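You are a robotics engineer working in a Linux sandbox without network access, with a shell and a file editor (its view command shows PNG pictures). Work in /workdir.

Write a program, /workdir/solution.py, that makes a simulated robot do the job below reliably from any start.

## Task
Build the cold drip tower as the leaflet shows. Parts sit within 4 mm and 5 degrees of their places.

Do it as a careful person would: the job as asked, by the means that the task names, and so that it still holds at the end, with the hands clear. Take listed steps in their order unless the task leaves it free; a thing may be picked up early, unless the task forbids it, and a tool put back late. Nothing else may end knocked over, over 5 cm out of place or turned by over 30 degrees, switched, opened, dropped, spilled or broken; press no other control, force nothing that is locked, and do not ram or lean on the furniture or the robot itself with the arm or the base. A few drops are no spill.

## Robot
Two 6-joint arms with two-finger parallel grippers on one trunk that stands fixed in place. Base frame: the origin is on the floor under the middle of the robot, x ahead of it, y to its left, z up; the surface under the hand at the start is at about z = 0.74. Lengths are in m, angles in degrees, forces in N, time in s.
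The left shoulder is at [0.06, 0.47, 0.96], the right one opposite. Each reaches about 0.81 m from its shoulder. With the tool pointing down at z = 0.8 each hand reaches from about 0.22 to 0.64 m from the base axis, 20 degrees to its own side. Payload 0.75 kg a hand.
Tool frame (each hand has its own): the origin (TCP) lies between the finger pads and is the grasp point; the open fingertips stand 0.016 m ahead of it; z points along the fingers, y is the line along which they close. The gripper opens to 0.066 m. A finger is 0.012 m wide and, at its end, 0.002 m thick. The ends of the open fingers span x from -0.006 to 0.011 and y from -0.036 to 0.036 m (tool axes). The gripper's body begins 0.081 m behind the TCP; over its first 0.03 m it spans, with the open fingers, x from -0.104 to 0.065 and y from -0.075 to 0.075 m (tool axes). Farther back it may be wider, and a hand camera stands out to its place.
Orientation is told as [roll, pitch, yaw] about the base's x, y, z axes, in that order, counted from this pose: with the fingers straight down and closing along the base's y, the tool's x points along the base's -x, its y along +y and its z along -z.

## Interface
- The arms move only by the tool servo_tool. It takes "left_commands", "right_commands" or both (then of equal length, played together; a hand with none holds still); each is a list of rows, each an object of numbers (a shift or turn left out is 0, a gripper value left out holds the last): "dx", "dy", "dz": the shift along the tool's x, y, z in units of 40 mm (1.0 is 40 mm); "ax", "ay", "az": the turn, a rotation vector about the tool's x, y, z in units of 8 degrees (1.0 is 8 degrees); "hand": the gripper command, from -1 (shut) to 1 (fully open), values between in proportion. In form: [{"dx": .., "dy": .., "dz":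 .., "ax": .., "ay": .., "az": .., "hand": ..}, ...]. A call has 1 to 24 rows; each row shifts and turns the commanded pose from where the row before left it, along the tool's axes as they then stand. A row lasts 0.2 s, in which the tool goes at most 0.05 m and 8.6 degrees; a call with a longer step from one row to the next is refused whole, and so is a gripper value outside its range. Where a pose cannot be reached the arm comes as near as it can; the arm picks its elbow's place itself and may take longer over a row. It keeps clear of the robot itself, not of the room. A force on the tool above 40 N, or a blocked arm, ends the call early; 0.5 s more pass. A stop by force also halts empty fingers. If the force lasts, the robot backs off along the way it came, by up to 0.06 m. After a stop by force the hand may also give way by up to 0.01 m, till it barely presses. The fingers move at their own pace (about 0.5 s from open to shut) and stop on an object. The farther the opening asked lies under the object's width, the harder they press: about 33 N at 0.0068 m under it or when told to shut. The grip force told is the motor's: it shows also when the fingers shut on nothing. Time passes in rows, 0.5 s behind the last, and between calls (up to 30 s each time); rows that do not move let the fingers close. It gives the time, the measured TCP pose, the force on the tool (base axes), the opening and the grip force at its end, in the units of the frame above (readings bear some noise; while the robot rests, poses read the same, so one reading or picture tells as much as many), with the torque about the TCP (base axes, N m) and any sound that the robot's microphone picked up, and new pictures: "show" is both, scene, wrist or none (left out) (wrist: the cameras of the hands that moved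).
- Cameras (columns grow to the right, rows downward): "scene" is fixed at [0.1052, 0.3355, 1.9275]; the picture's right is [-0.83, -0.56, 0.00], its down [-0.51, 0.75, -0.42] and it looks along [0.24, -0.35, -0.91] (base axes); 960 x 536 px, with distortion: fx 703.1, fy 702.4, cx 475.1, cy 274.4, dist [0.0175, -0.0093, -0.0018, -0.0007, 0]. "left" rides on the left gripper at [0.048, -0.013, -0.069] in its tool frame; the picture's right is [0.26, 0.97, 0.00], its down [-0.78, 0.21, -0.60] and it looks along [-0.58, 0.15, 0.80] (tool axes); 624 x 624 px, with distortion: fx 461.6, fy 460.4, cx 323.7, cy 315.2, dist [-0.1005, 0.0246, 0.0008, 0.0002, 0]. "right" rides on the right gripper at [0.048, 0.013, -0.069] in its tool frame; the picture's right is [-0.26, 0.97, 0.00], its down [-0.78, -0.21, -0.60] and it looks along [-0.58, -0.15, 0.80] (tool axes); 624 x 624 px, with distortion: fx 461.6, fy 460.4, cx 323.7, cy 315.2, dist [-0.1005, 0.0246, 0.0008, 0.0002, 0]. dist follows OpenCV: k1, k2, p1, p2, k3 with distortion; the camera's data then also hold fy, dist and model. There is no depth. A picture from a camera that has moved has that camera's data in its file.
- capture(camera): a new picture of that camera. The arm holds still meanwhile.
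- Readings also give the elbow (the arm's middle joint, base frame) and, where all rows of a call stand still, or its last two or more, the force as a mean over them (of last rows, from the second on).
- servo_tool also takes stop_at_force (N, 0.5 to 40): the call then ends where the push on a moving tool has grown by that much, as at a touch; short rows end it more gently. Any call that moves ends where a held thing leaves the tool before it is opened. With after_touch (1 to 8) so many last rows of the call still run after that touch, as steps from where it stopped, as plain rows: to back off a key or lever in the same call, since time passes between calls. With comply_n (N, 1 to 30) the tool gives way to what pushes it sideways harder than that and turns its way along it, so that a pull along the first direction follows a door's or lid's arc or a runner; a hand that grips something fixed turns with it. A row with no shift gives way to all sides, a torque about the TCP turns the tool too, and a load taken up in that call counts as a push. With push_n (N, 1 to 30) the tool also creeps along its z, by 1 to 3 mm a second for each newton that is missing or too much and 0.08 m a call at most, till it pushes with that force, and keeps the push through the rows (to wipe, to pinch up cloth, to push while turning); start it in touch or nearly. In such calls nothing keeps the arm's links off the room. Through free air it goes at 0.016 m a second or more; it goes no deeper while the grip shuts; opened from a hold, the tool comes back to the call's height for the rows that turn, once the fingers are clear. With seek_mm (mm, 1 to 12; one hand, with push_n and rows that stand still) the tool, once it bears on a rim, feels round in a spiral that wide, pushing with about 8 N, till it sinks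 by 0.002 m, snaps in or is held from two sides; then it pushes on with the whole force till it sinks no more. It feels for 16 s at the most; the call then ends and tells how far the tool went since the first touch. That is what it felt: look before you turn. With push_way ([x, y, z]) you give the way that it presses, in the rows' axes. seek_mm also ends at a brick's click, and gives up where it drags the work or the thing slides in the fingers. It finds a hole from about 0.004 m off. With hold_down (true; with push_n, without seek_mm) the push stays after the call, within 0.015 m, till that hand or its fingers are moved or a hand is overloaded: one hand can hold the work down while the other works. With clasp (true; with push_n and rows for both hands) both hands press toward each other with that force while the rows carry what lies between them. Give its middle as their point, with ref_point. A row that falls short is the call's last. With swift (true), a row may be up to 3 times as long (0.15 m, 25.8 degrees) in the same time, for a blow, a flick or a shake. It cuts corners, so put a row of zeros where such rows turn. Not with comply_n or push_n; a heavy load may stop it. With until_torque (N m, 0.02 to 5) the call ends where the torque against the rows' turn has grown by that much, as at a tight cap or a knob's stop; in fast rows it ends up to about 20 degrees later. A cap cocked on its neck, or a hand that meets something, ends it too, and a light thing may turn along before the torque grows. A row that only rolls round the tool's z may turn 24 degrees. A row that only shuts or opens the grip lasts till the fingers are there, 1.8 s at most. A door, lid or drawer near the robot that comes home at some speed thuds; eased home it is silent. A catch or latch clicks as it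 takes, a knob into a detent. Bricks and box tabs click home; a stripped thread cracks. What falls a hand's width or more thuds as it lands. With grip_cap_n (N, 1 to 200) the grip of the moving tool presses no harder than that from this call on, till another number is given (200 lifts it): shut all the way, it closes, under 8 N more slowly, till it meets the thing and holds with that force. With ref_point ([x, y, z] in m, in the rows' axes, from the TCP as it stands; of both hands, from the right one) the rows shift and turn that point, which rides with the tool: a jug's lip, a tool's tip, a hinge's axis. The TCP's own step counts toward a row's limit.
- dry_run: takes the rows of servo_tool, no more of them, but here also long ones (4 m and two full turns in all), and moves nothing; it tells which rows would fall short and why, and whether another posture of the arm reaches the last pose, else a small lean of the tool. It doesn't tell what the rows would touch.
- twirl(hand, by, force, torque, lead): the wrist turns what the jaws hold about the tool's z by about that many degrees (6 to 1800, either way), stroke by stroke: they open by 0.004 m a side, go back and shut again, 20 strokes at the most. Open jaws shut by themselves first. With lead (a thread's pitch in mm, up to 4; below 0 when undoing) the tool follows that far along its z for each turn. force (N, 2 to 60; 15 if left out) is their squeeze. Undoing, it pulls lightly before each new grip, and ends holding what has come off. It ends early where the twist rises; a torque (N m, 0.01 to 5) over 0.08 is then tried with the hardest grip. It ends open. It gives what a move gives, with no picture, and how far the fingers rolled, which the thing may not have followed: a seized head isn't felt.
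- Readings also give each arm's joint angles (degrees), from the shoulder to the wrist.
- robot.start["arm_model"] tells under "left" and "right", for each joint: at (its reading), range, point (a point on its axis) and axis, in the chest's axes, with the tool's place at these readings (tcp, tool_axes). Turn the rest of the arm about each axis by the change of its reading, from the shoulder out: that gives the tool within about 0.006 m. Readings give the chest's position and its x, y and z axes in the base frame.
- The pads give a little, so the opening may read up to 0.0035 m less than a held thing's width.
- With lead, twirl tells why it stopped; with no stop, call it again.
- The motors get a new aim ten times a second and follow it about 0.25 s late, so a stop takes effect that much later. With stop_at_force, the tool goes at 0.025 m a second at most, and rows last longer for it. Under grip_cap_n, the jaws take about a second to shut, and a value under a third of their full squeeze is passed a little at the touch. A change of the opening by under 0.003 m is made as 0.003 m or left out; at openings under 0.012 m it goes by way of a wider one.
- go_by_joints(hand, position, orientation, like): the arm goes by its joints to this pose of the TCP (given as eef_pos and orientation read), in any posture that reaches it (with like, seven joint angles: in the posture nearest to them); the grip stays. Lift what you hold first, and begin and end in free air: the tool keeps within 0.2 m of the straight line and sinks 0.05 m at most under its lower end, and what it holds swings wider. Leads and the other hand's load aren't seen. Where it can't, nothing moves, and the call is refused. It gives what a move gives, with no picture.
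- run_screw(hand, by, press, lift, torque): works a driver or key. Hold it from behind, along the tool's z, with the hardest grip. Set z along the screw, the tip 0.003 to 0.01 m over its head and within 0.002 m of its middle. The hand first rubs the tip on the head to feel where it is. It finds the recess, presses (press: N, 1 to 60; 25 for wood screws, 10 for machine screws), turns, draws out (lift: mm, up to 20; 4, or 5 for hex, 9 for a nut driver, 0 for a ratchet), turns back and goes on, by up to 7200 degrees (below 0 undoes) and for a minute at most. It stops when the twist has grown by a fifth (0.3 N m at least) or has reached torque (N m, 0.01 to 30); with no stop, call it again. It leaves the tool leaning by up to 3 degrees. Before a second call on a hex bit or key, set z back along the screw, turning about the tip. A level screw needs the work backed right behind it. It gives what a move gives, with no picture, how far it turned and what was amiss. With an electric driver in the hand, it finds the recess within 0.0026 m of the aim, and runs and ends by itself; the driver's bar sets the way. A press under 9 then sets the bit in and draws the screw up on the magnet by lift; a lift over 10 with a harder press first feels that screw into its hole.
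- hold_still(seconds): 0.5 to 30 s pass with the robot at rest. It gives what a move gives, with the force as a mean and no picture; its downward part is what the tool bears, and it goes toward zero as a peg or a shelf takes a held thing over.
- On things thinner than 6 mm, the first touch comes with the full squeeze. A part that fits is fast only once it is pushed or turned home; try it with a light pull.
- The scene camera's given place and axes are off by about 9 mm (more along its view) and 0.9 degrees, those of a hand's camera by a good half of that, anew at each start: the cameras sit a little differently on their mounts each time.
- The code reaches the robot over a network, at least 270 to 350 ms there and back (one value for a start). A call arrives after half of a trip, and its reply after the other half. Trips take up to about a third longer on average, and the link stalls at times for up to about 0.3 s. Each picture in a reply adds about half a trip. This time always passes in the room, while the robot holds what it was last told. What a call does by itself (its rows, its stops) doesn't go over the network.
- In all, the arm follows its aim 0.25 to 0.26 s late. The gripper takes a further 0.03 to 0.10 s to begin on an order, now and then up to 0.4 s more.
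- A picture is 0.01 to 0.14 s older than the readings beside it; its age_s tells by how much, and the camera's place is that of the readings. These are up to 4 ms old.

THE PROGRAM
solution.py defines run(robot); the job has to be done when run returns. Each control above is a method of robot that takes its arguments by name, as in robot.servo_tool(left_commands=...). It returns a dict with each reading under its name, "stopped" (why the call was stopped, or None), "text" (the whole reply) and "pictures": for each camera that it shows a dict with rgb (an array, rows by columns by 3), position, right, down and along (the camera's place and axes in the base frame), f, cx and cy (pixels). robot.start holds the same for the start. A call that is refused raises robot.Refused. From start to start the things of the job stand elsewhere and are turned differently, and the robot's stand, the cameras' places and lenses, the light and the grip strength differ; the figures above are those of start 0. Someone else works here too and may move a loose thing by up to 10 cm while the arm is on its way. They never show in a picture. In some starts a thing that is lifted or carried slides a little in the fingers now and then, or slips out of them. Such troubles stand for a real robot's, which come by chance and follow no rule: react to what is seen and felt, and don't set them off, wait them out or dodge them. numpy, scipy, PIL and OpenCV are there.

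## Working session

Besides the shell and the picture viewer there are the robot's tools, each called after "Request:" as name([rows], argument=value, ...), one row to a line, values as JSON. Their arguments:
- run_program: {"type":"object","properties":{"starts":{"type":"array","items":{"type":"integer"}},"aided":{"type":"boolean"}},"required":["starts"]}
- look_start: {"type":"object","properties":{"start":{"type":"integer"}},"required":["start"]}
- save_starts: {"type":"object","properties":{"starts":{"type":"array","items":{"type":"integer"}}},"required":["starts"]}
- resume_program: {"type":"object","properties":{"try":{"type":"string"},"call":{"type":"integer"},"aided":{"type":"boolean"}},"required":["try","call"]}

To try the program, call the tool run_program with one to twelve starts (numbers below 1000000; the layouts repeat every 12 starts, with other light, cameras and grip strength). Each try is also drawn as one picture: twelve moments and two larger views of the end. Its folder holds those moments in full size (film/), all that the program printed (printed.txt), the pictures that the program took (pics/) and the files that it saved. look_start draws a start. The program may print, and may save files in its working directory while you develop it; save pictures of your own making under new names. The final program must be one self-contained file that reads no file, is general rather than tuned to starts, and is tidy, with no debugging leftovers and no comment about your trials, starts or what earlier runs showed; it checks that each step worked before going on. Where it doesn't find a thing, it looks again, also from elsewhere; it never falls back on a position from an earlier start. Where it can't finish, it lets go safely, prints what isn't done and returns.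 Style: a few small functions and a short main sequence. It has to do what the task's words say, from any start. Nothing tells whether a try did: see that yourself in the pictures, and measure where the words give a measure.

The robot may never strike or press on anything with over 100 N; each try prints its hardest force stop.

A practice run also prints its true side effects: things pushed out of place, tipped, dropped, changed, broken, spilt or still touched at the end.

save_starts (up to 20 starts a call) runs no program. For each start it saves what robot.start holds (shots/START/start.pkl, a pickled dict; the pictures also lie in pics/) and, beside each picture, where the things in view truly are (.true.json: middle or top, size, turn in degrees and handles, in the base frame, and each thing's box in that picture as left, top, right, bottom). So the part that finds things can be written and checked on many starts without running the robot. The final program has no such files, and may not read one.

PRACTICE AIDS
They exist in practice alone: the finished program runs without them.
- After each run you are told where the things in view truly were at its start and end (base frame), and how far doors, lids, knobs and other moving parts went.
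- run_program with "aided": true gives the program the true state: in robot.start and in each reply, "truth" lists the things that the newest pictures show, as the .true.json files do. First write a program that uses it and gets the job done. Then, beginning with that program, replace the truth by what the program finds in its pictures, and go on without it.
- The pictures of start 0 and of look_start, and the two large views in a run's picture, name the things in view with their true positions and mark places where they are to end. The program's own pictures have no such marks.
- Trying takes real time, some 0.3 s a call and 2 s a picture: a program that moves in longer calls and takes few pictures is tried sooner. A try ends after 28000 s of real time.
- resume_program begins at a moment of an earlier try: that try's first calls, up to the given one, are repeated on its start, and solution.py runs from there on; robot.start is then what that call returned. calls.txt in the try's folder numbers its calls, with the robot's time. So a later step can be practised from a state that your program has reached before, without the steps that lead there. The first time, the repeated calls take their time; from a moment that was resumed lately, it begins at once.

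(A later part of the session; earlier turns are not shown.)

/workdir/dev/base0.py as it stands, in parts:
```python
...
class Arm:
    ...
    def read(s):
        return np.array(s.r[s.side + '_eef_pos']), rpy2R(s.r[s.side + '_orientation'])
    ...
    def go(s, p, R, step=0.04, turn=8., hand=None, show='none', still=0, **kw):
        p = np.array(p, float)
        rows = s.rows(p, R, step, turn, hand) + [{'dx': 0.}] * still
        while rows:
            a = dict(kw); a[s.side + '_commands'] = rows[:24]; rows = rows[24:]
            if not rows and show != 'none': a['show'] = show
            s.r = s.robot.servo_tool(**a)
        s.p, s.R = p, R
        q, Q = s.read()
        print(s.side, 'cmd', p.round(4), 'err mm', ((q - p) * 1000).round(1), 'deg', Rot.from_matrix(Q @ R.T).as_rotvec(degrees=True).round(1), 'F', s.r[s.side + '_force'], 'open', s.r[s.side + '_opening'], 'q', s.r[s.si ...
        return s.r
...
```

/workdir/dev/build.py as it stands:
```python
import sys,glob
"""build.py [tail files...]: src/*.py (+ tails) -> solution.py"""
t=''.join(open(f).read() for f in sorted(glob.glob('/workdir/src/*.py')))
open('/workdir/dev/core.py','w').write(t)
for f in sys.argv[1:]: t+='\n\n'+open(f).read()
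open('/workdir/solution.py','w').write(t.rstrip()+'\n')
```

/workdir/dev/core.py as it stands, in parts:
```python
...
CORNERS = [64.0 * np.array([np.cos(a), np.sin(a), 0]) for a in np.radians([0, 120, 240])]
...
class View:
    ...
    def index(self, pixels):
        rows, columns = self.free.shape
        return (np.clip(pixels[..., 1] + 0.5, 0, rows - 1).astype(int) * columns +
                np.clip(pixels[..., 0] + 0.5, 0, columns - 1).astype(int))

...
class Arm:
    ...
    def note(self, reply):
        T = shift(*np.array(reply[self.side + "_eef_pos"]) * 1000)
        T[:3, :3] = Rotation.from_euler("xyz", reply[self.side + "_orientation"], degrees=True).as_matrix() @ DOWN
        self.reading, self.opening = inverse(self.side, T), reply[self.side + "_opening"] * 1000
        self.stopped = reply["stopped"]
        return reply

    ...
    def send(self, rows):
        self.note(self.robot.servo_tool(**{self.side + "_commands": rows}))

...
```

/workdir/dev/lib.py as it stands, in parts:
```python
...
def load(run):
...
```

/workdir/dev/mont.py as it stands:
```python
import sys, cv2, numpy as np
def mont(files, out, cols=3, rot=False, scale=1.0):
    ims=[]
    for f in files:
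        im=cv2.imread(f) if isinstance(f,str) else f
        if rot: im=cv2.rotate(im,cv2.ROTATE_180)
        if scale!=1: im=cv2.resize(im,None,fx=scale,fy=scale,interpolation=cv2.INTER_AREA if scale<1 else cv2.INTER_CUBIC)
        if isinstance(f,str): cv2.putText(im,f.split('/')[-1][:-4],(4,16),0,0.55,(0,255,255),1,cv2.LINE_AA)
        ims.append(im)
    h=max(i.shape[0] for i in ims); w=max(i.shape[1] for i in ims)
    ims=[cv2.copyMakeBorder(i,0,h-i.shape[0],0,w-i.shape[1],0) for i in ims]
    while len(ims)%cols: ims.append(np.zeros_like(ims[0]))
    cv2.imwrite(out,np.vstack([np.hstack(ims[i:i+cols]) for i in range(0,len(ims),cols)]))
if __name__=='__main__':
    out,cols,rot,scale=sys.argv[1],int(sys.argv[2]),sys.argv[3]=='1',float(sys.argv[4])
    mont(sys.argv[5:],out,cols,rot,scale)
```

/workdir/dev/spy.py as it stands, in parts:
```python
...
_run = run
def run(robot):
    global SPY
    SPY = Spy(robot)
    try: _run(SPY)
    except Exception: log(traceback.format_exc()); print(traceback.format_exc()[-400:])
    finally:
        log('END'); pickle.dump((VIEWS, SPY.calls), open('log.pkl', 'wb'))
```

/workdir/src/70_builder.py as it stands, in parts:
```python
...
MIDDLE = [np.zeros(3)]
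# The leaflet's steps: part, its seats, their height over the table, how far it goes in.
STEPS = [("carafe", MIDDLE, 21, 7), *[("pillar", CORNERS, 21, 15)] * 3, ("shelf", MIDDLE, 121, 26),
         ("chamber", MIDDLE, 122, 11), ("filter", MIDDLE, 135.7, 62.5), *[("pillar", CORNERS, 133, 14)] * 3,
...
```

View /workdir/v/a.png

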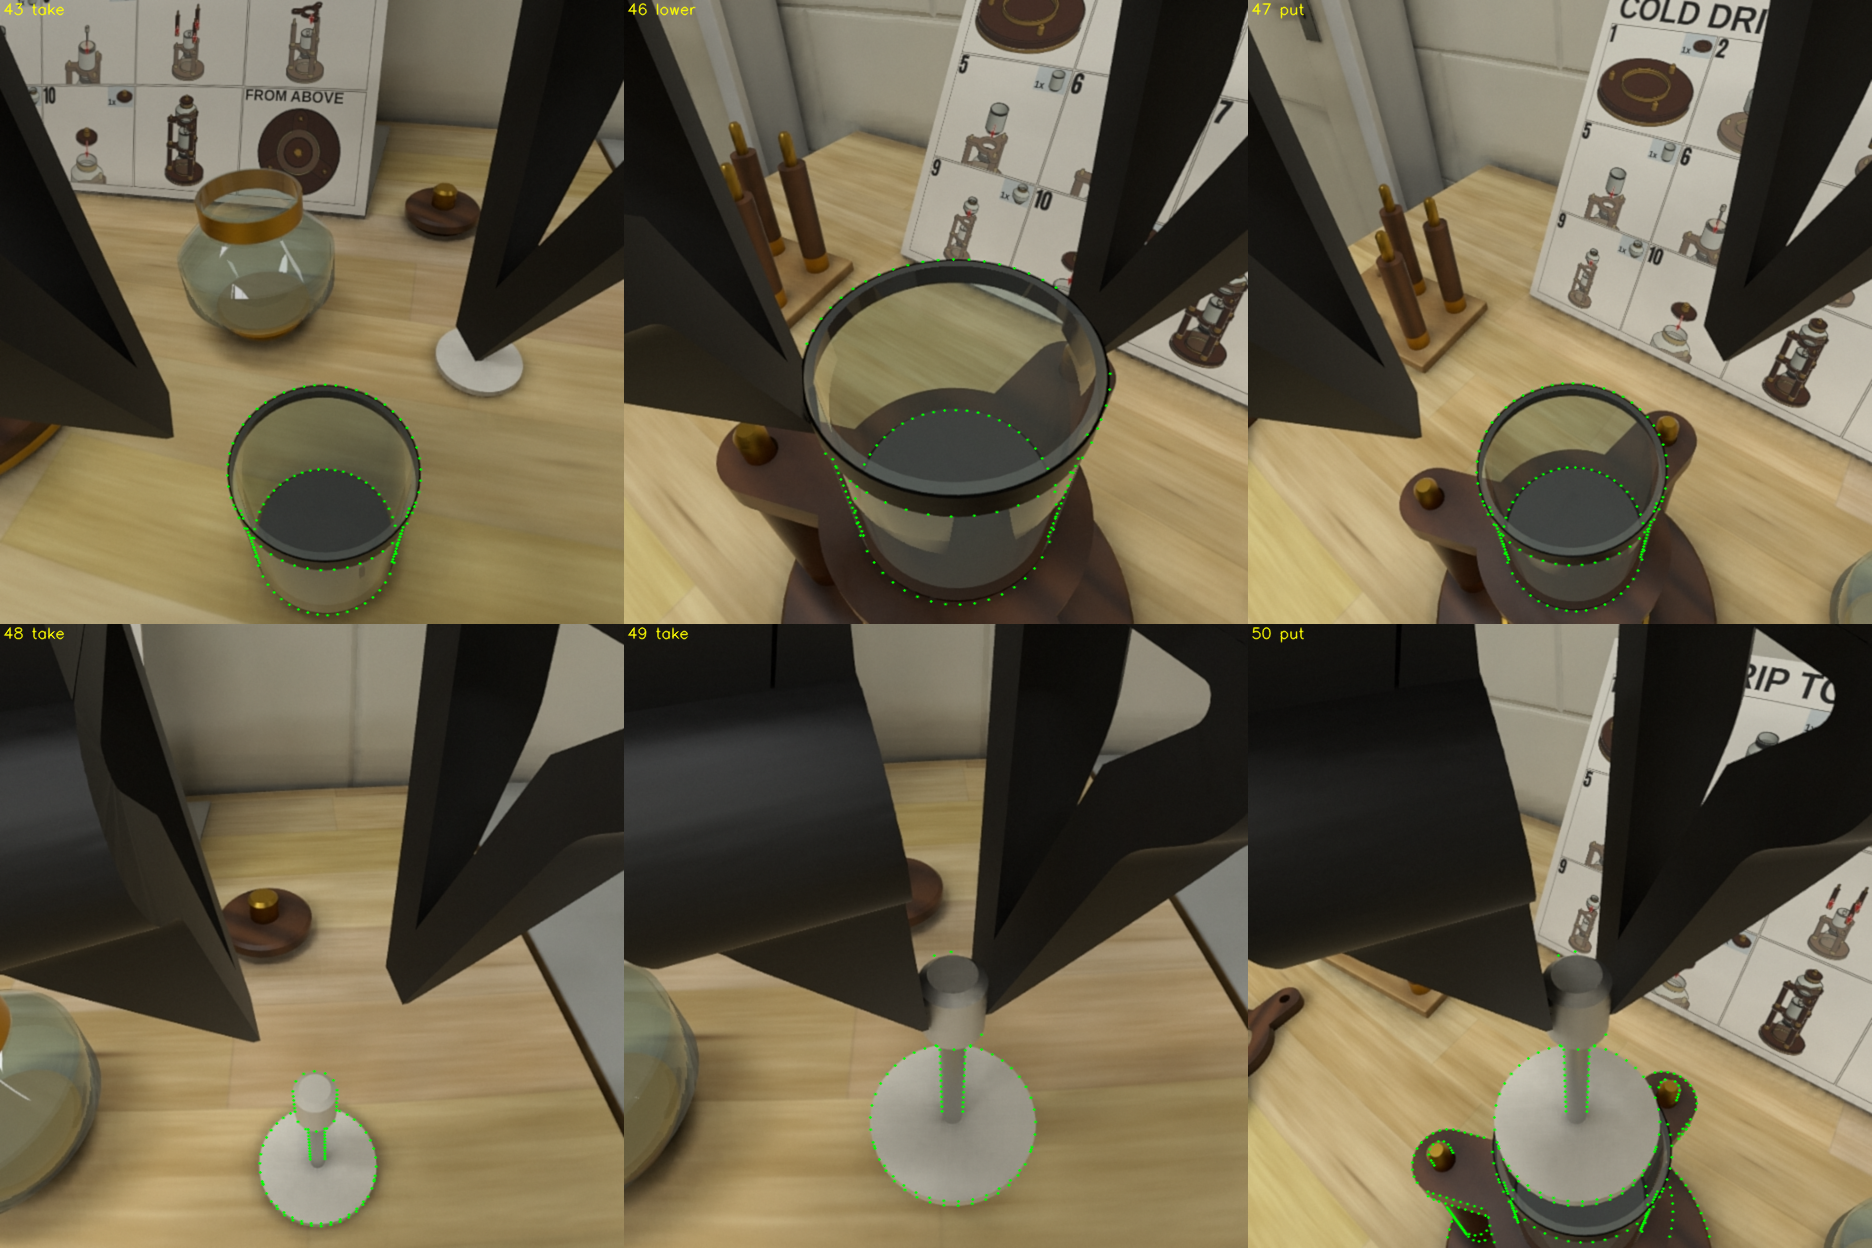

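```bash
cd /workdir/dev && cat > t8.py <<'EOF'
from lib import *
arms,V,calls=load(sys.argv[1])
for i in range(int(sys.argv[2]),int(sys.argv[3])):
    n,kw,r=calls[i]
    if n=='capture': print(i+1,'capture'); continue
    side='right' if 'right_commands' in kw or kw.get('hand')=='right' else 'left'
    rows=kw.get(side+'_commands',[])
    tot=np.sum([[x.get(k,0) for k in ('dx','dy','dz','ax','ay','az')] for x in rows],0)*np.repeat([40,8],3) if rows else ''
    print(i+1,side[0],len(rows),tot,np.array(r[side+'_eef_pos'])*1000,r[side+'_force'],np.array(r[side+'_joint angles']),'%.1f'%r['time'],r['stopped'] or '')
EOF
python3 t8.py 009_start6 226 256
```

```text
227 r 4 [ 2.61 -1.38  7.83  0.02 -0.78 -0.32] [ 427.7  -78.  1014.6] [4.6, 6.3, 1.9] [46.2 32.5  0.  51.4  1.7 88.2 -3.6] 446.0 
228 r 1 [ 0.57  1.1  12.38 -0.22  1.3   0.26] [ 427.3  -77.2 1011.6] [-1.9, -2.5, 0.7] [46.2 32.7  0.  51.7  1.9 87.9 -3.6] 447.0 
229 r 1 [ -2.15  -2.   -17.34   0.32  -1.85  -0.21] [ 427.7  -78.8 1012.9] [-1.7, -0.1, -5.1] [46.1 32.8  0.  51.3  1.9 88.5 -3.7] 447.9 
230 r 1 [ 1.78  5.34  1.72 -0.11  0.23 -0.3 ] [ 427.9  -78.9 1013.4] [13.0, 13.7, 3.0] [46.  32.4  0.  52.   1.9 87.7 -3.8] 448.9 
231 r 1 [-1.46 -0.4  11.48 -0.    1.14  0.24] [ 427.1  -78.9 1012.1] [-9.1, -10.8, -4.9] [46.2 32.8  0.  51.5  1.8 88.4 -3.6] 450.1 
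232 r 1 [  1.53  -1.74 -11.33  -0.15  -1.2   -0.2 ] [ 427.8  -78.  1012.9] [11.2, 12.4, 2.6] [46.2 32.7  0.  51.5  1.8 88.1 -3.6] 451.1 
233 r 5 [ 1.58 -0.07 10.36  0.06  0.05  0.14] [ 427.7  -78.3 1003. ] [12.5, 13.8, 3.1] [46.2 32.5  0.  53.7  1.8 86.1 -3.6] 452.9 
234 r 24 [ 9.66 -1.91 72.07 -0.05  1.62  0.33] [429.6 -75.9 952.9] [4.4, 4.6, 12.6] [46.1 32.3  0.  63.7  2.  75.  -3.6] 458.5 
235 r 19 [-19.43   2.26 -86.26  -0.06  -1.94   0.1 ] [ 429.8  -75.5 1026.4] [-10.6, -11.6, -6.2] [46.1 32.7  0.  49.   2.  89.3 -3.6] 463.1 
236 capture
237 r 3 [ 7.68  0.13  4.07 -0.09 -1.21 -0.46] [ 427.4  -78.3 1012.3] [12.1, 13.5, 2.6] [46.1 31.   0.  54.6  2.  85.1 -3.6] 465.5 
238 r 4 [ 2.05 -0.61 14.61  0.    0.51  0.1 ] [ 426.1  -78.2 1000.7] [3.4, 3.1, -1.4] [46.1 30.9  0.  57.   2.3 83.1 -3.6] 467.1 
239 r 23 [10.91 -2.19 67.25  0.02  1.13  0.38] [428.3 -76.8 952.6] [5.1, 4.6, 12.8] [46.1 31.   0.  66.2  2.3 72.6 -3.6] 472.5 
240 r 19 [-20.69   3.03 -85.94   0.01  -1.74   0.16] [ 428.   -77.  1026.8] [-9.3, -9.4, -4.5] [46.1 30.8  0.  52.3  2.2 86.7 -3.2] 477.3 
241 capture
242 r 3 [ 5.49 -3.91  3.64 -0.06 -1.25 -0.4 ] [ 427.7  -78.7 1012.5] [12.7, 13.4, 1.6] [46.  29.8  0.  56.8  2.3 82.8 -3.8] 479.8 
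243 r 1 [-1.09 -0.55 10.92 -0.08  1.03  0.04] [ 428.4  -78.7 1012.6] [-4.1, -3.6, -1.3] [45.9 29.7  0.  57.   2.3 82.5 -4.1] 480.8 
244 r 4 [ 4.41  1.26 14.28  0.05  0.76  0.35] [ 428.5  -78.6 1001.4] [1.3, 1.7, 3.8] [45.9 29.9  0.  58.7  2.4 80.9 -4. ] 482.4 
245 r 23 [11.03 -1.52 56.45  0.02 -0.   -0.02] [431.  -76.7 953.6] [4.1, 3.8, 13.0] [45.9 30.6  0.  66.8  2.3 71.3 -4. ] 487.8 
246 r 19 [-23.01   2.49 -85.5    0.05  -1.5   -0.02] [ 430.8  -76.8 1026.8] [-11.3, -10.6, -5.9] [45.9 30.6  0.  52.7  2.1 85.6 -3.4] 492.4 
247 capture
248 r 4 [ 8.71  6.95  4.23 -0.14 -1.63 -0.88] [ 425.1  -76.9 1012. ] [12.0, 13.0, 3.7] [46.3 28.6  0.  59.1  2.2 80.6 -3.4] 495.2 
249 r 4 [ 2.26 -3.76  9.64  0.12 -0.01  0.39] [ 424.5  -76.8 1002.9] [11.6, 13.3, 3.0] [46.3 28.2  0.  61.5  2.3 78.2 -3.6] 496.8 
250 r 24 [14.58 -1.89 71.2   0.01  1.62  0.41] [426.6 -75.7 953.3] [3.3, 4.9, 11.9] [46.3 29.   0.  69.7  2.2 68.4 -3.6] 502.4 
251 r 19 [-25.07   2.57 -84.96   0.18  -1.47  -0.06] [ 426.7  -75.7 1028.1] [-9.9, -12.1, -6.4] [46.3 28.6  0.  56.   2.  82.7 -3.4] 507.0 
252 capture
253 r 4 [ 9.72 -4.06  3.95 -0.16 -2.01 -0.03] [ 424.4  -79.8 1013.6] [11.5, 12.0, 2.9] [46.1 26.3  0.  62.8  2.3 77.1 -3.7] 509.7 
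254 r 1 [-0. -0. -0. -0.  0.  0.] [ 424.4  -79.9 1013.7] [10.1, 12.7, 2.9] [46.1 26.3  0.  62.8  2.4 77.1 -3.8] 510.7 
255 r 1 [ 0.21 -0.31  0.35 -0.03 -0.01  0.02] [ 424.7  -79.7 1013.7] [10.1, 11.9, 2.1] [46.1 26.3  0.  62.9  2.4 76.9 -3.8] 511.7 
256 r 1 [ 0.33 -0.27  0.32 -0.03  0.03  0.02] [ 424.6  -79.8 1013.7] [10.0, 11.1, 1.8] [46.1 26.2  0.  62.9  2.4 76.9 -3.8] 512.6 
```

```bash
cd /workdir/dev && cat > t9.py <<'EOF'
from lib import *
arms,V,calls=load(sys.argv[1])
seen={}
for v in V:
    for t in v.truth or []:
        if 'centre' in t:
            k=(t['name'],tuple(t['centre']))
            if k not in seen:
                seen[k]=1; print(v.number,{a:b for a,b in t.items() if a not in('box',)})
EOF
python3 t9.py 009_start6 | cut -c1-260 | head -60
```

```text
0 {'name': 'tower base', 'centre': [0.422, -0.074, 0.758], 'size': [0.166, 0.166, 0.036], 'yaw': -98.0, 'tilt': 0, 'foot_top_z': [0.74, 0.776]}
0 {'name': 'walnut pillar', 'centre': [0.503, 0.286, 0.815], 'size': [0.022, 0.021, 0.126], 'yaw': 96.0, 'tilt': 0, 'foot_top_z': [0.752, 0.878]}
0 {'name': 'walnut pillar', 'centre': [0.509, 0.231, 0.815], 'size': [0.022, 0.021, 0.126], 'yaw': 96.0, 'tilt': 0, 'foot_top_z': [0.752, 0.878]}
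0 {'name': 'walnut pillar', 'centre': [0.515, 0.175, 0.815], 'size': [0.022, 0.021, 0.126], 'yaw': 96.0, 'tilt': 0, 'foot_top_z': [0.752, 0.878]}
0 {'name': 'walnut pillar', 'centre': [0.558, 0.293, 0.815], 'size': [0.022, 0.021, 0.126], 'yaw': 96.0, 'tilt': 0, 'foot_top_z': [0.752, 0.878]}
0 {'name': 'walnut pillar', 'centre': [0.565, 0.237, 0.815], 'size': [0.022, 0.021, 0.126], 'yaw': 96.0, 'tilt': 0, 'foot_top_z': [0.752, 0.878]}
0 {'name': 'walnut pillar', 'centre': [0.571, 0.181, 0.815], 'size': [0.022, 0.021, 0.126], 'yaw': 96.0, 'tilt': 0, 'foot_top_z': [0.752, 0.878]}
0 {'name': 'walnut shelf', 'centre': [0.389, 0.109, 0.746], 'size': [0.14, 0.125, 0.012], 'yaw': -90.0, 'tilt': 0, 'foot_top_z': [0.74, 0.752]}
0 {'name': 'walnut shelf', 'centre': [0.35, 0.288, 0.746], 'size': [0.14, 0.125, 0.012], 'yaw': 32.0, 'tilt': 0, 'foot_top_z': [0.74, 0.752]}
0 {'name': 'glass carafe', 'centre': [0.405, -0.425, 0.782], 'size': [0.076, 0.076, 0.084], 'yaw': -1.0, 'tilt': 0, 'foot_top_z': [0.74, 0.824]}
0 {'name': 'grounds chamber', 'centre': [0.381, -0.305, 0.778], 'size': [0.058, 0.058, 0.076], 'yaw': -172.0, 'tilt': 0, 'foot_top_z': [0.74, 0.816]}
0 {'name': 'white filter', 'centre': [0.498, -0.369, 0.774], 'size': [0.048, 0.048, 0.068], 'yaw': -36.0, 'tilt': 0, 'foot_top_z': [0.74, 0.808]}
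0 {'name': 'water flask', 'centre': [0.511, -0.238, 0.785], 'size': [0.088, 0.086, 0.09], 'yaw': -16.0, 'tilt': 0, 'foot_top_z': [0.74, 0.83]}
0 {'name': 'flask lid', 'centre': [0.643, -0.343, 0.755], 'size': [0.058, 0.058, 0.031], 'yaw': -116.0, 'tilt': 0, 'foot_top_z': [0.74, 0.771]}
0 {'name': 'roast sign', 'centre': [0.495, -0.665, 0.813], 'size': [0.27, 0.006, 0.135], 'yaw': 0.0, 'tilt': 0, 'foot_top_z': [0.746, 0.881]}
1 {'name': 'sign holder', 'centre': [0.495, -0.665, 0.751], 'size': [0.2, 0.044, 0.022], 'yaw': 0.0, 'tilt': 0, 'foot_top_z': [0.74, 0.762]}
2 {'name': 'tower leaflet', 'centre': [0.729, -0.074, 0.873], 'size': [0.42, 0.193, 0.265], 'yaw': -90.0, 'tilt': 0, 'foot_top_z': [0.74, 1.005]}
4 {'name': 'black-labelled bean jar', 'centre': [0.415, -0.745, 0.775], 'size': [0.034, 0.034, 0.07], 'yaw': -90.0, 'tilt': 0, 'foot_top_z': [0.74, 0.81]}
5 {'name': 'peg board', 'centre': [0.537, 0.234, 0.751], 'size': [0.16, 0.1, 0.023], 'yaw': -84.0, 'tilt': 0, 'foot_top_z': [0.74, 0.763]}
19 {'name': 'glass carafe', 'centre': [0.404, -0.426, 0.817], 'size': [0.076, 0.076, 0.084], 'yaw': -1.0, 'tilt': 0, 'foot_top_z': [0.774, 0.859]}
20 {'name': 'glass carafe', 'centre': [0.422, -0.072, 0.827], 'size': [0.076, 0.076, 0.084], 'yaw': 33.0, 'tilt': 0, 'foot_top_z': [0.785, 0.869]}
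21 {'name': 'glass carafe', 'centre': [0.422, -0.074, 0.805], 'size': [0.076, 0.076, 0.084], 'yaw': 33.0, 'tilt': 1, 'foot_top_z': [0.762, 0.848]}
22 {'name': 'glass carafe', 'centre': [0.422, -0.074, 0.804], 'size': [0.076, 0.076, 0.084], 'yaw': 33.0, 'tilt': 0, 'foot_top_z': [0.762, 0.846]}
24 {'name': 'walnut pillar', 'centre': [0.503, 0.285, 0.848], 'size': [0.022, 0.021, 0.126], 'yaw': 96.0, 'tilt': 0, 'foot_top_z': [0.785, 0.911]}
25 {'name': 'walnut pillar', 'centre': [0.383, -0.127, 0.858], 'size': [0.022, 0.021, 0.126], 'yaw': 75.0, 'tilt': 1, 'foot_top_z': [0.794, 0.921]}
26 {'name': 'walnut pillar', 'centre': [0.383, -0.125, 0.825], 'size': [0.022, 0.021, 0.126], 'yaw': 75.0, 'tilt': 0, 'foot_top_z': [0.762, 0.888]}
27 {'name': 'walnut pillar', 'centre': [0.382, -0.125, 0.825], 'size': [0.022, 0.021, 0.126], 'yaw': 74.0, 'tilt': 0, 'foot_top_z': [0.762, 0.888]}
29 {'name': 'walnut pillar', 'centre': [0.557, 0.292, 0.849], 'size': [0.022, 0.021, 0.126], 'yaw': 96.0, 'tilt': 1, 'foot_top_z': [0.786, 0.913]}
30 {'name': 'walnut pillar', 'centre': [0.484, -0.087, 0.858], 'size': [0.022, 0.021, 0.126], 'yaw': 85.0, 'tilt': 2, 'foot_top_z': [0.795, 0.922]}
31 {'name': 'walnut pillar', 'centre': [0.486, -0.084, 0.825], 'size': [0.022, 0.021, 0.126], 'yaw': 83.0, 'tilt': 2, 'foot_top_z': [0.762, 0.889]}
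32 {'name': 'walnut pillar', 'centre': [0.485, -0.083, 0.825], 'size': [0.022, 0.021, 0.126], 'yaw': 82.0, 'tilt': 0, 'foot_top_z': [0.762, 0.888]}
34 {'name': 'walnut pillar', 'centre': [0.508, 0.231, 0.848], 'size': [0.022, 0.021, 0.126], 'yaw': 96.0, 'tilt': 1, 'foot_top_z': [0.785, 0.912]}
35 {'name': 'walnut pillar', 'centre': [0.396, -0.016, 0.856], 'size': [0.022, 0.021, 0.126], 'yaw': 75.0, 'tilt': 1, 'foot_top_z': [0.792, 0.919]}
36 {'name': 'walnut pillar', 'centre': [0.398, -0.016, 0.825], 'size': [0.022, 0.021, 0.126], 'yaw': 75.0, 'tilt': 2, 'foot_top_z': [0.762, 0.889]}
37 {'name': 'walnut pillar', 'centre': [0.397, -0.015, 0.825], 'size': [0.022, 0.021, 0.126], 'yaw': 75.0, 'tilt': 0, 'foot_top_z': [0.762, 0.888]}
39 {'name': 'walnut shelf', 'centre': [0.391, 0.107, 0.782], 'size': [0.14, 0.125, 0.012], 'yaw': -91.0, 'tilt': 1, 'foot_top_z': [0.775, 0.789]}
40 {'name': 'walnut shelf', 'centre': [0.44, -0.074, 0.909], 'size': [0.14, 0.125, 0.012], 'yaw': -97.0, 'tilt': 1, 'foot_top_z': [0.902, 0.916]}
41 {'name': 'walnut shelf', 'centre': [0.438, -0.077, 0.868], 'size': [0.14, 0.125, 0.012], 'yaw': -98.0, 'tilt': 0, 'foot_top_z': [0.862, 0.874]}
44 {'name': 'grounds chamber', 'centre': [0.381, -0.305, 0.813], 'size': [0.058, 0.058, 0.076], 'yaw': -173.0, 'tilt': 0, 'foot_top_z': [0.775, 0.852]}
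45 {'name': 'grounds chamber', 'centre': [0.42, -0.071, 0.93], 'size': [0.058, 0.058, 0.076], 'yaw': -149.0, 'tilt': 1, 'foot_top_z': [0.891, 0.968]}
46 {'name': 'walnut shelf', 'centre': [0.438, -0.076, 0.868], 'size': [0.14, 0.125, 0.012], 'yaw': -98.0, 'tilt': 0, 'foot_top_z': [0.862, 0.874]}
46 {'name': 'grounds chamber', 'centre': [0.423, -0.074, 0.9], 'size': [0.058, 0.058, 0.076], 'yaw': -149.0, 'tilt': 0, 'foot_top_z': [0.862, 0.938]}
49 {'name': 'white filter', 'centre': [0.498, -0.369, 0.81], 'size': [0.048, 0.048, 0.068], 'yaw': -36.0, 'tilt': 0, 'foot_top_z': [0.776, 0.844]}
50 {'name': 'white filter', 'centre': [0.42, -0.074, 0.989], 'size': [0.048, 0.048, 0.068], 'yaw': 2.0, 'tilt': 0, 'foot_top_z': [0.955, 1.023]}
51 {'name': 'white filter', 'centre': [0.425, -0.071, 0.988], 'size': [0.048, 0.048, 0.068], 'yaw': 3.0, 'tilt': 0, 'foot_top_z': [0.953, 1.022]}
52 {'name': 'white filter', 'centre': [0.424, -0.072, 0.987], 'size': [0.048, 0.048, 0.068], 'yaw': 5.0, 'tilt': 0, 'foot_top_z': [0.953, 1.022]}
53 {'name': 'walnut shelf', 'centre': [0.437, -0.076, 0.868], 'size': [0.14, 0.125, 0.012], 'yaw': -98.0, 'tilt': 0, 'foot_top_z': [0.862, 0.874]}
53 {'name': 'grounds chamber', 'centre': [0.421, -0.074, 0.9], 'size': [0.058, 0.058, 0.076], 'yaw': -161.0, 'tilt': 0, 'foot_top_z': [0.862, 0.938]}
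53 {'name': 'white filter', 'centre': [0.426, -0.072, 0.987], 'size': [0.048, 0.048, 0.068], 'yaw': 5.0, 'tilt': 1, 'foot_top_z': [0.953, 1.022]}
54 {'name': 'white filter', 'centre': [0.423, -0.071, 0.989], 'size': [0.048, 0.048, 0.068], 'yaw': 6.0, 'tilt': 1, 'foot_top_z': [0.954, 1.024]}
55 {'name': 'white filter', 'centre': [0.426, -0.072, 0.989], 'size': [0.048, 0.048, 0.068], 'yaw': 6.0, 'tilt': 1, 'foot_top_z': [0.954, 1.023]}
56 {'name': 'grounds chamber', 'centre': [0.423, -0.073, 0.9], 'size': [0.058, 0.058, 0.076], 'yaw': -155.0, 'tilt': 0, 'foot_top_z': [0.862, 0.938]}
56 {'name': 'white filter', 'centre': [0.422, -0.071, 0.986], 'size': [0.048, 0.048, 0.068], 'yaw': 6.0, 'tilt': 0, 'foot_top_z': [0.952, 1.02]}
57 {'name': 'grounds chamber', 'centre': [0.421, -0.075, 0.9], 'size': [0.058, 0.058, 0.076], 'yaw': -132.0, 'tilt': 0, 'foot_top_z': [0.862, 0.938]}
57 {'name': 'white filter', 'centre': [0.427, -0.068, 0.989], 'size': [0.048, 0.048, 0.068], 'yaw': 7.0, 'tilt': 0, 'foot_top_z': [0.954, 1.023]}
```

```bash
cd /workdir && python3 - <<'EOF'
s=open('src/70_builder.py').read()
a=s.index('STEPS = [');b=s.index('def run(robot)')
s=s[:a]+'''STEPS = [("carafe", MIDDLE, 22, 7), *[("pillar", CORNERS, 22, 14)] * 3, ("shelf", MIDDLE, 122, 26),
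         ("chamber", MIDDLE, 122, 12), ("filter", MIDDLE, 142, 56), *[("pillar", CORNERS, 134, 14)] * 3,
         ("shelf", MIDDLE, 234, 26), ("flask", MIDDLE, 234, 12), ("lid", MIDDLE, 316, 8)]


'''+s[b:]
open('src/70_builder.py','w').write(s)
EOF
python3 dev/build.py dev/spy.py
(for i in $(seq 1 200); do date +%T; ps -eo pid,pcpu,rss,cmd --sort=-rss | head -8; free -m | head -2; sleep 20; done > /tmp/mon.txt 2>&1 &)
```

```text
(no output)
```

Request:
run_program(starts=[7,6,0,2,11,1], aided=true)

```text
start 7: the program ran to its end; ended at 173 s after 61 calls; force stops 0; side effects: none; picture: runs/010_start7/film.png
truly, at the start (base frame, m): tower base middle [0.464, 0.02, 0.758], turned -108.0 degrees; walnut pillar middle [0.493, 0.337, 0.815], turned 105.0 degrees; walnut pillar middle [0.507, 0.283, 0.815], turned 105.0 degrees; walnut pillar middle [0.521, 0.229, 0.815], turned 105.0 degrees; walnut pillar middle [0.547, 0.351, 0.815], turned 105.0 degrees; walnut pillar middle [0.561, 0.297, 0.815], turned 105.0 degrees; walnut pillar middle [0.575, 0.243, 0.815], turned 105.0 degrees; walnut shelf middle [0.356, 0.215, 0.746], turned -90.0 degrees; walnut shelf middle [0.325, 0.366, 0.746], turned 178.0 degrees; glass carafe middle [0.303, -0.017, 0.782], turned -2.0 degrees; grounds chamber middle [0.284, -0.156, 0.778], turned 71.0 degrees; white filter middle [0.41, -0.169, 0.774], turned -30.0 degrees; water flask middle [0.481, -0.29, 0.785], turned -5.0 degrees; flask lid middle [0.611, -0.258, 0.755], turned -116.0 degrees; peg board middle [0.534, 0.29, 0.751], turned -75.0 degrees
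truly, at the end (base frame, m): tower base middle [0.464, 0.02, 0.758], turned -108.0 degrees; walnut pillar middle [0.493, 0.337, 0.815], turned 105.0 degrees; walnut pillar middle [0.507, 0.283, 0.815], turned 105.0 degrees; walnut pillar middle [0.521, 0.229, 0.815], turned 105.0 degrees; walnut pillar middle [0.547, 0.351, 0.815], turned 105.0 degrees; walnut pillar middle [0.561, 0.297, 0.815], turned 105.0 degrees; walnut pillar middle [0.575, 0.243, 0.815], turned 105.0 degrees; walnut shelf middle [0.356, 0.215, 0.746], turned -90.0 degrees; walnut shelf middle [0.325, 0.366, 0.746], turned 178.0 degrees; glass carafe middle [0.278, 0.042, 0.782], turned -1.0 degrees; grounds chamber middle [0.284, -0.156, 0.778], turned 71.0 degrees; white filter middle [0.41, -0.169, 0.774], turned -30.0 degrees; water flask middle [0.481, -0.29, 0.785], turned -5.0 degrees; flask lid middle [0.611, -0.258, 0.755], turned -116.0 degrees; roast sign middle [0.495, -0.565, 0.813], turned 0.0 degrees; black-labelled bean jar middle [0.415, -0.645, 0.775], turned -90.0 degrees
lder.install(name, [seat + [0, 0, height] for seat in seats], depth)
    ~~~~~~~~~~~~~~~^^^^^^^^^^^^^^^^^^^^^^^^^^^^^^^^^^^^^^^^^^^^^^^^^^^^^^^^
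  File "solution.py", line 1039, in install
    self.take(arm, part, grasp)
    ~~~~~~~~~^^^^^^^^^^^^^^^^^^
  File "solution.py", line 988, in take
    raise Trouble(f"the fingers missed the {part.name}")
<run_path>.Trouble: the fingers missed the carafe

start 6: the program ran to its end; ended at 593 s after 316 calls; force stops 0; side effects: none; picture: runs/010_start6/film.png
truly, at the start (base frame, m): tower base middle [0.422, -0.074, 0.758], turned -98.0 degrees; walnut pillar middle [0.503, 0.286, 0.815], turned 96.0 degrees; walnut pillar middle [0.509, 0.231, 0.815], turned 96.0 degrees; walnut pillar middle [0.515, 0.175, 0.815], turned 96.0 degrees; walnut pillar middle [0.558, 0.293, 0.815], turned 96.0 degrees; walnut pillar middle [0.565, 0.237, 0.815], turned 96.0 degrees; walnut pillar middle [0.571, 0.181, 0.815], turned 96.0 degrees; walnut shelf middle [0.389, 0.109, 0.746], turned -90.0 degrees; walnut shelf middle [0.35, 0.288, 0.746], turned 32.0 degrees; glass carafe middle [0.405, -0.425, 0.782], turned -1.0 degrees; grounds chamber middle [0.381, -0.305, 0.778], turned -172.0 degrees; white filter middle [0.498, -0.369, 0.774], turned -36.0 degrees; water flask middle [0.511, -0.238, 0.785], turned -16.0 degrees; flask lid middle [0.643, -0.343, 0.755], turned -116.0 degrees; door lever middle [0.764, 0.662, 1.021], turned to -0.0 degrees (shut 0.0, open 40.0); tower leaflet middle [0.729, -0.074, 0.873], turned -90.0 degrees
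truly, at the end (base frame, m): tower base middle [0.422, -0.074, 0.758], turned -98.0 degrees; walnut pillar middle [0.382, -0.125, 0.825], turned 85.0 degrees; walnut pillar middle [0.397, -0.015, 0.825], turned 75.0 degrees; walnut pillar middle [0.398, -0.015, 0.937], turned 75.0 degrees; walnut pillar middle [0.485, -0.083, 0.825], turned 90.0 degrees; walnut pillar middle [0.485, -0.083, 0.937], turned 133.0 degrees; walnut pillar middle [0.383, -0.126, 0.937], turned 30.0 degrees; walnut shelf middle [0.437, -0.076, 0.868], turned -97.0 degrees; walnut shelf middle [0.349, 0.286, 0.746], turned 32.0 degrees; glass carafe middle [0.422, -0.074, 0.804], turned 37.0 degrees; grounds chamber middle [0.422, -0.074, 0.9], turned -149.0 degrees; white filter middle [0.424, -0.074, 0.914], turned 5.0 degrees; water flask middle [0.511, -0.238, 0.785], turned -16.0 degrees; flask lid middle [0.643, -0.343, 0.755], turned -116.0 degrees; peg board middle [0.537, 0.235, 0.751], turned -83.0 degrees; roast sign middle [0.495, -0.665, 0.813], turned 0.0 degrees
truly, parts that move: door lever turns from 0 (shut) to 40 (open) degrees: -0 at the start, -0 to -0 on the way, -0 at the end
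@ tool, 6)
    ~~~~~~~~^^^^^^^^^^^^^^^^^^^^^^^^^
  File "solution.py", line 588, in line
    return self.follow(path)
           ~~~~~~~~~~~^^^^^^
  File "solution.py", line 579, in follow
    raise Trouble(f"the {self.side} arm stopped: {self.stopped}")
<run_path>.Trouble: the left arm stopped: stopped in row 1 (left hand): the held thing left the tool; the commanded pose is now the measured one

start 0: the program ran to its end; ended at 251 s after 109 calls; force stops 0; side effects: cd pillar0 is still touched; picture: runs/010_start0/film.png
truly, at the start (base frame, m): tower base middle [0.539, -0.124, 0.758], turned -87.0 degrees; walnut pillar middle [0.529, 0.209, 0.815], turned 90.0 degrees; walnut pillar middle [0.529, 0.153, 0.815], turned 90.0 degrees; walnut pillar middle [0.529, 0.097, 0.815], turned 90.0 degrees; walnut pillar middle [0.585, 0.209, 0.815], turned 90.0 degrees; walnut pillar middle [0.585, 0.153, 0.815], turned 90.0 degrees; walnut pillar middle [0.585, 0.097, 0.815], turned 90.0 degrees; walnut shelf middle [0.423, 0.059, 0.746], turned -90.0 degrees; walnut shelf middle [0.417, 0.221, 0.746], turned -96.0 degrees; glass carafe middle [0.359, -0.215, 0.782], turned 69.0 degrees; grounds chamber middle [0.678, -0.412, 0.778], turned -134.0 degrees; white filter middle [0.456, -0.286, 0.774], turned -9.0 degrees; water flask middle [0.575, -0.275, 0.785], turned 90.0 degrees; flask lid middle [0.505, -0.438, 0.755], turned -12.0 degrees
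truly, at the end (base frame, m): tower base middle [0.539, -0.124, 0.758], turned -87.0 degrees; walnut pillar middle [0.297, -0.061, 0.838], turned 75.0 degrees; walnut pillar middle [0.529, 0.153, 0.815], turned 90.0 degrees; walnut pillar middle [0.529, 0.097, 0.815], turned 90.0 degrees; walnut pillar middle [0.585, 0.209, 0.815], turned 90.0 degrees; walnut pillar middle [0.585, 0.153, 0.815], turned 90.0 degrees; walnut pillar middle [0.585, 0.097, 0.815], turned 90.0 degrees; walnut shelf middle [0.423, 0.059, 0.746], turned -90.0 degrees; walnut shelf middle [0.417, 0.221, 0.746], turned -96.0 degrees; glass carafe middle [0.539, -0.123, 0.804], turned 58.0 degrees; grounds chamber middle [0.678, -0.412, 0.778], turned -134.0 degrees; white filter middle [0.456, -0.286, 0.774], turned -9.0 degrees; water flask middle [0.575, -0.275, 0.785], turned 90.0 degrees; flask lid middle [0.505, -0.438, 0.755], turned -12.0 degrees; peg board middle [0.557, 0.153, 0.751], turned -90.0 degrees; tower leaflet middle [0.741, -0.08, 0.873], turned -90.0 degrees
HOVER) @ goal.pose @ inv(arm.load.pose)))
    ~~~~~~~~~~~^^^^^^^^^^^^^^^^^^^^^^^^^^^^^^^^^^^^^^^^^^^^^^^^^^^^^^^^^^^^^^^^^^^^^^^^^^^^^^^^^
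  File "solution.py", line 832, in travel
    for q in self.route(arm, goal):
             ~~~~~~~~~~^^^^^^^^^^^
  File "solution.py", line 765, in route
    raise Trouble(f"no free way for the {arm.side} arm")
<run_path>.Trouble: no free way for the right arm

start 2: the program ran to its end; ended at 710 s after 387 calls; force stops 0; side effects: cd pillar4 is still touched; picture: runs/010_start2/film.png
truly, at the start (base frame, m): tower base middle [0.47, -0.183, 0.758], turned -72.0 degrees; walnut pillar middle [0.517, 0.155, 0.815], turned 88.0 degrees; walnut pillar middle [0.516, 0.099, 0.815], turned 88.0 degrees; walnut pillar middle [0.514, 0.043, 0.815], turned 88.0 degrees; walnut pillar middle [0.573, 0.154, 0.815], turned 88.0 degrees; walnut pillar middle [0.572, 0.098, 0.815], turned 88.0 degrees; walnut pillar middle [0.57, 0.042, 0.815], turned 88.0 degrees; walnut shelf middle [0.388, 0.023, 0.746], turned -81.0 degrees; walnut shelf middle [0.363, 0.204, 0.746], turned -72.0 degrees; glass carafe middle [0.296, -0.221, 0.782], turned 101.0 degrees; grounds chamber middle [0.315, -0.126, 0.778], turned 98.0 degrees; white filter middle [0.445, -0.524, 0.774], turned -59.0 degrees; water flask middle [0.383, -0.368, 0.785], turned -175.0 degrees; flask lid middle [0.511, -0.409, 0.755], turned -83.0 degrees; tower leaflet middle [0.715, -0.206, 0.873], turned -90.0 degrees; roast sign middle [0.495, -0.765, 0.813], turned 0.0 degrees
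truly, at the end (base frame, m): tower base middle [0.47, -0.183, 0.758], turned -72.0 degrees; walnut pillar middle [0.531, -0.163, 0.825], turned 46.0 degrees; walnut pillar middle [0.457, -0.244, 0.937], turned 46.0 degrees; walnut pillar middle [0.423, -0.139, 0.825], turned 62.0 degrees; walnut pillar middle [0.423, -0.14, 0.937], turned 92.0 degrees; walnut pillar middle [0.3, 0.056, 0.838], turned 58.0 degrees; walnut pillar middle [0.457, -0.245, 0.825], turned 169.0 degrees; walnut shelf middle [0.486, -0.177, 0.868], turned -72.0 degrees; walnut shelf middle [0.363, 0.204, 0.746], turned -72.0 degrees; glass carafe middle [0.471, -0.183, 0.804], turned 89.0 degrees; grounds chamber middle [0.47, -0.182, 0.9], turned 71.0 degrees; white filter middle [0.47, -0.183, 0.914], turned -11.0 degrees; water flask middle [0.383, -0.368, 0.785], turned -175.0 degrees; flask lid middle [0.511, -0.409, 0.755], turned -83.0 degrees; peg board middle [0.544, 0.098, 0.751], turned -92.0 degrees
truly, parts that move: door lever turns from 0 (shut) to 40 (open) degrees: -0 at the start, -0 to -0 on the way, -0 at the end
HOVER) @ goal.pose @ inv(arm.load.pose)))
    ~~~~~~~~~~~^^^^^^^^^^^^^^^^^^^^^^^^^^^^^^^^^^^^^^^^^^^^^^^^^^^^^^^^^^^^^^^^^^^^^^^^^^^^^^^^^
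  File "solution.py", line 832, in travel
    for q in self.route(arm, goal):
             ~~~~~~~~~~^^^^^^^^^^^
  File "solution.py", line 765, in route
    raise Trouble(f"no free way for the {arm.side} arm")
<run_path>.Trouble: no free way for the right arm

start 11: the program ran to its end; ended at 1054 s after 558 calls; force stops 0; side effects: none; picture: runs/010_start11/film.png
truly, at the start (base frame, m): tower base middle [0.449, -0.112, 0.758], turned -92.0 degrees; walnut pillar middle [0.498, 0.192, 0.815], turned 93.0 degrees; walnut pillar middle [0.501, 0.136, 0.815], turned 93.0 degrees; walnut pillar middle [0.503, 0.08, 0.815], turned 93.0 degrees; walnut pillar middle [0.554, 0.195, 0.815], turned 93.0 degrees; walnut pillar middle [0.557, 0.139, 0.815], turned 93.0 degrees; walnut pillar middle [0.559, 0.083, 0.815], turned 93.0 degrees; walnut shelf middle [0.354, 0.072, 0.746], turned -90.0 degrees; walnut shelf middle [0.362, 0.256, 0.746], turned -121.0 degrees; glass carafe middle [0.299, -0.286, 0.782], turned -151.0 degrees; grounds chamber middle [0.286, -0.388, 0.778], turned 82.0 degrees; white filter middle [0.466, -0.475, 0.774], turned 106.0 degrees; water flask middle [0.522, -0.317, 0.785], turned -64.0 degrees; flask lid middle [0.71, -0.427, 0.755], turned 132.0 degrees; tower leaflet middle [0.703, -0.114, 0.873], turned -92.0 degrees; door lever middle [0.764, 0.611, 1.021], turned to -0.0 degrees (shut 0.0, open 40.0)
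truly, at the end (base frame, m): tower base middle [0.449, -0.112, 0.758], turned -92.0 degrees; walnut pillar middle [0.419, -0.055, 0.825], turned 60.0 degrees; walnut pillar middle [0.415, -0.166, 0.825], turned 41.0 degrees; walnut pillar middle [0.513, -0.114, 0.825], turned 49.0 degrees; walnut pillar middle [0.513, -0.114, 0.937], turned 74.0 degrees; walnut pillar middle [0.419, -0.056, 0.937], turned 62.0 degrees; walnut pillar middle [0.416, -0.166, 0.937], turned 59.0 degrees; walnut shelf middle [0.466, -0.112, 0.868], turned -92.0 degrees; walnut shelf middle [0.466, -0.112, 0.98], turned -92.0 degrees; glass carafe middle [0.45, -0.111, 0.804], turned -137.0 degrees; grounds chamber middle [0.45, -0.112, 0.9], turned 107.0 degrees; white filter middle [0.451, -0.113, 0.914], turned 162.0 degrees; water flask middle [0.451, -0.111, 1.019], turned -35.0 degrees; flask lid middle [0.451, -0.112, 1.072], turned 176.0 degrees; roast sign middle [0.495, -0.715, 0.813], turned 0.0 degrees; sign holder middle [0.495, -0.715, 0.751], turned 0.0 degrees
truly, parts that move: door lever turns from 0 (shut) to 40 (open) degrees: -0 at the start, -0 to -0 on the way, -0 at the end; light switch rocker turns from -7 (shut) to 7 (open) degrees: 7 at the start, 7 to 7 on the way, 7 at the end

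start 1: the program ran to its end; ended at 563 s after 271 calls; force stops 0; side effects: cd pillar4 is still touched; picture: runs/010_start1/film.png
truly, at the start (base frame, m): tower base middle [0.405, -0.064, 0.758], turned -94.0 degrees; walnut pillar middle [0.391, 0.287, 0.815], turned 86.0 degrees; walnut pillar middle [0.387, 0.231, 0.815], turned 86.0 degrees; walnut pillar middle [0.383, 0.175, 0.815], turned 86.0 degrees; walnut pillar middle [0.447, 0.282, 0.815], turned 86.0 degrees; walnut pillar middle [0.443, 0.227, 0.815], turned 86.0 degrees; walnut pillar middle [0.438, 0.171, 0.815], turned 86.0 degrees; walnut shelf middle [0.27, 0.119, 0.746], turned -91.0 degrees; walnut shelf middle [0.248, 0.294, 0.746], turned -30.0 degrees; glass carafe middle [0.225, -0.265, 0.782], turned -79.0 degrees; grounds chamber middle [0.21, -0.038, 0.778], turned 33.0 degrees; white filter middle [0.339, -0.369, 0.774], turned 124.0 degrees; water flask middle [0.431, -0.244, 0.785], turned 28.0 degrees; flask lid middle [0.518, -0.402, 0.755], turned -158.0 degrees; roast sign middle [0.395, -0.665, 0.813], turned 0.0 degrees; peg board middle [0.415, 0.229, 0.751], turned -94.0 degrees
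truly, at the end (base frame, m): tower base middle [0.405, -0.064, 0.758], turned -94.0 degrees; walnut pillar middle [0.377, -0.007, 0.825], turned 81.0 degrees; walnut pillar middle [0.387, 0.231, 0.815], turned 86.0 degrees; walnut pillar middle [0.37, -0.117, 0.825], turned 7.0 degrees; walnut pillar middle [0.469, -0.069, 0.937], turned 142.0 degrees; walnut pillar middle [0.445, 0.226, 0.851], turned 86.0 degrees; walnut pillar middle [0.469, -0.069, 0.825], turned 6.0 degrees; walnut shelf middle [0.398, -0.049, 0.868], turned 26.0 degrees; walnut shelf middle [0.248, 0.294, 0.746], turned -30.0 degrees; glass carafe middle [0.406, -0.064, 0.804], turned -22.0 degrees; grounds chamber middle [0.406, -0.064, 0.9], turned -92.0 degrees; white filter middle [0.407, -0.063, 0.914], turned 164.0 degrees; water flask middle [0.431, -0.244, 0.785], turned 28.0 degrees; flask lid middle [0.518, -0.402, 0.755], turned -158.0 degrees; peg board middle [0.415, 0.229, 0.751], turned -94.0 degrees; roast sign middle [0.395, -0.665, 0.813], turned 0.0 degrees
truly, parts that move: door lever turns from 0 (shut) to 40 (open) degrees: -0 at the start, -0 to -0 on the way, -0 at the end
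 HOVER) @ goal.pose @ inv(arm.load.pose)))
    ~~~~~~~~~~~^^^^^^^^^^^^^^^^^^^^^^^^^^^^^^^^^^^^^^^^^^^^^^^^^^^^^^^^^^^^^^^^^^^^^^^^^^^^^^^^^
  File "solution.py", line 832, in travel
    for q in self.route(arm, goal):
             ~~~~~~~~~~^^^^^^^^^^^
  File "solution.py", line 765, in route
    raise Trouble(f"no free way for the {arm.side} arm")
<run_path>.Trouble: no free way for the left arm
```

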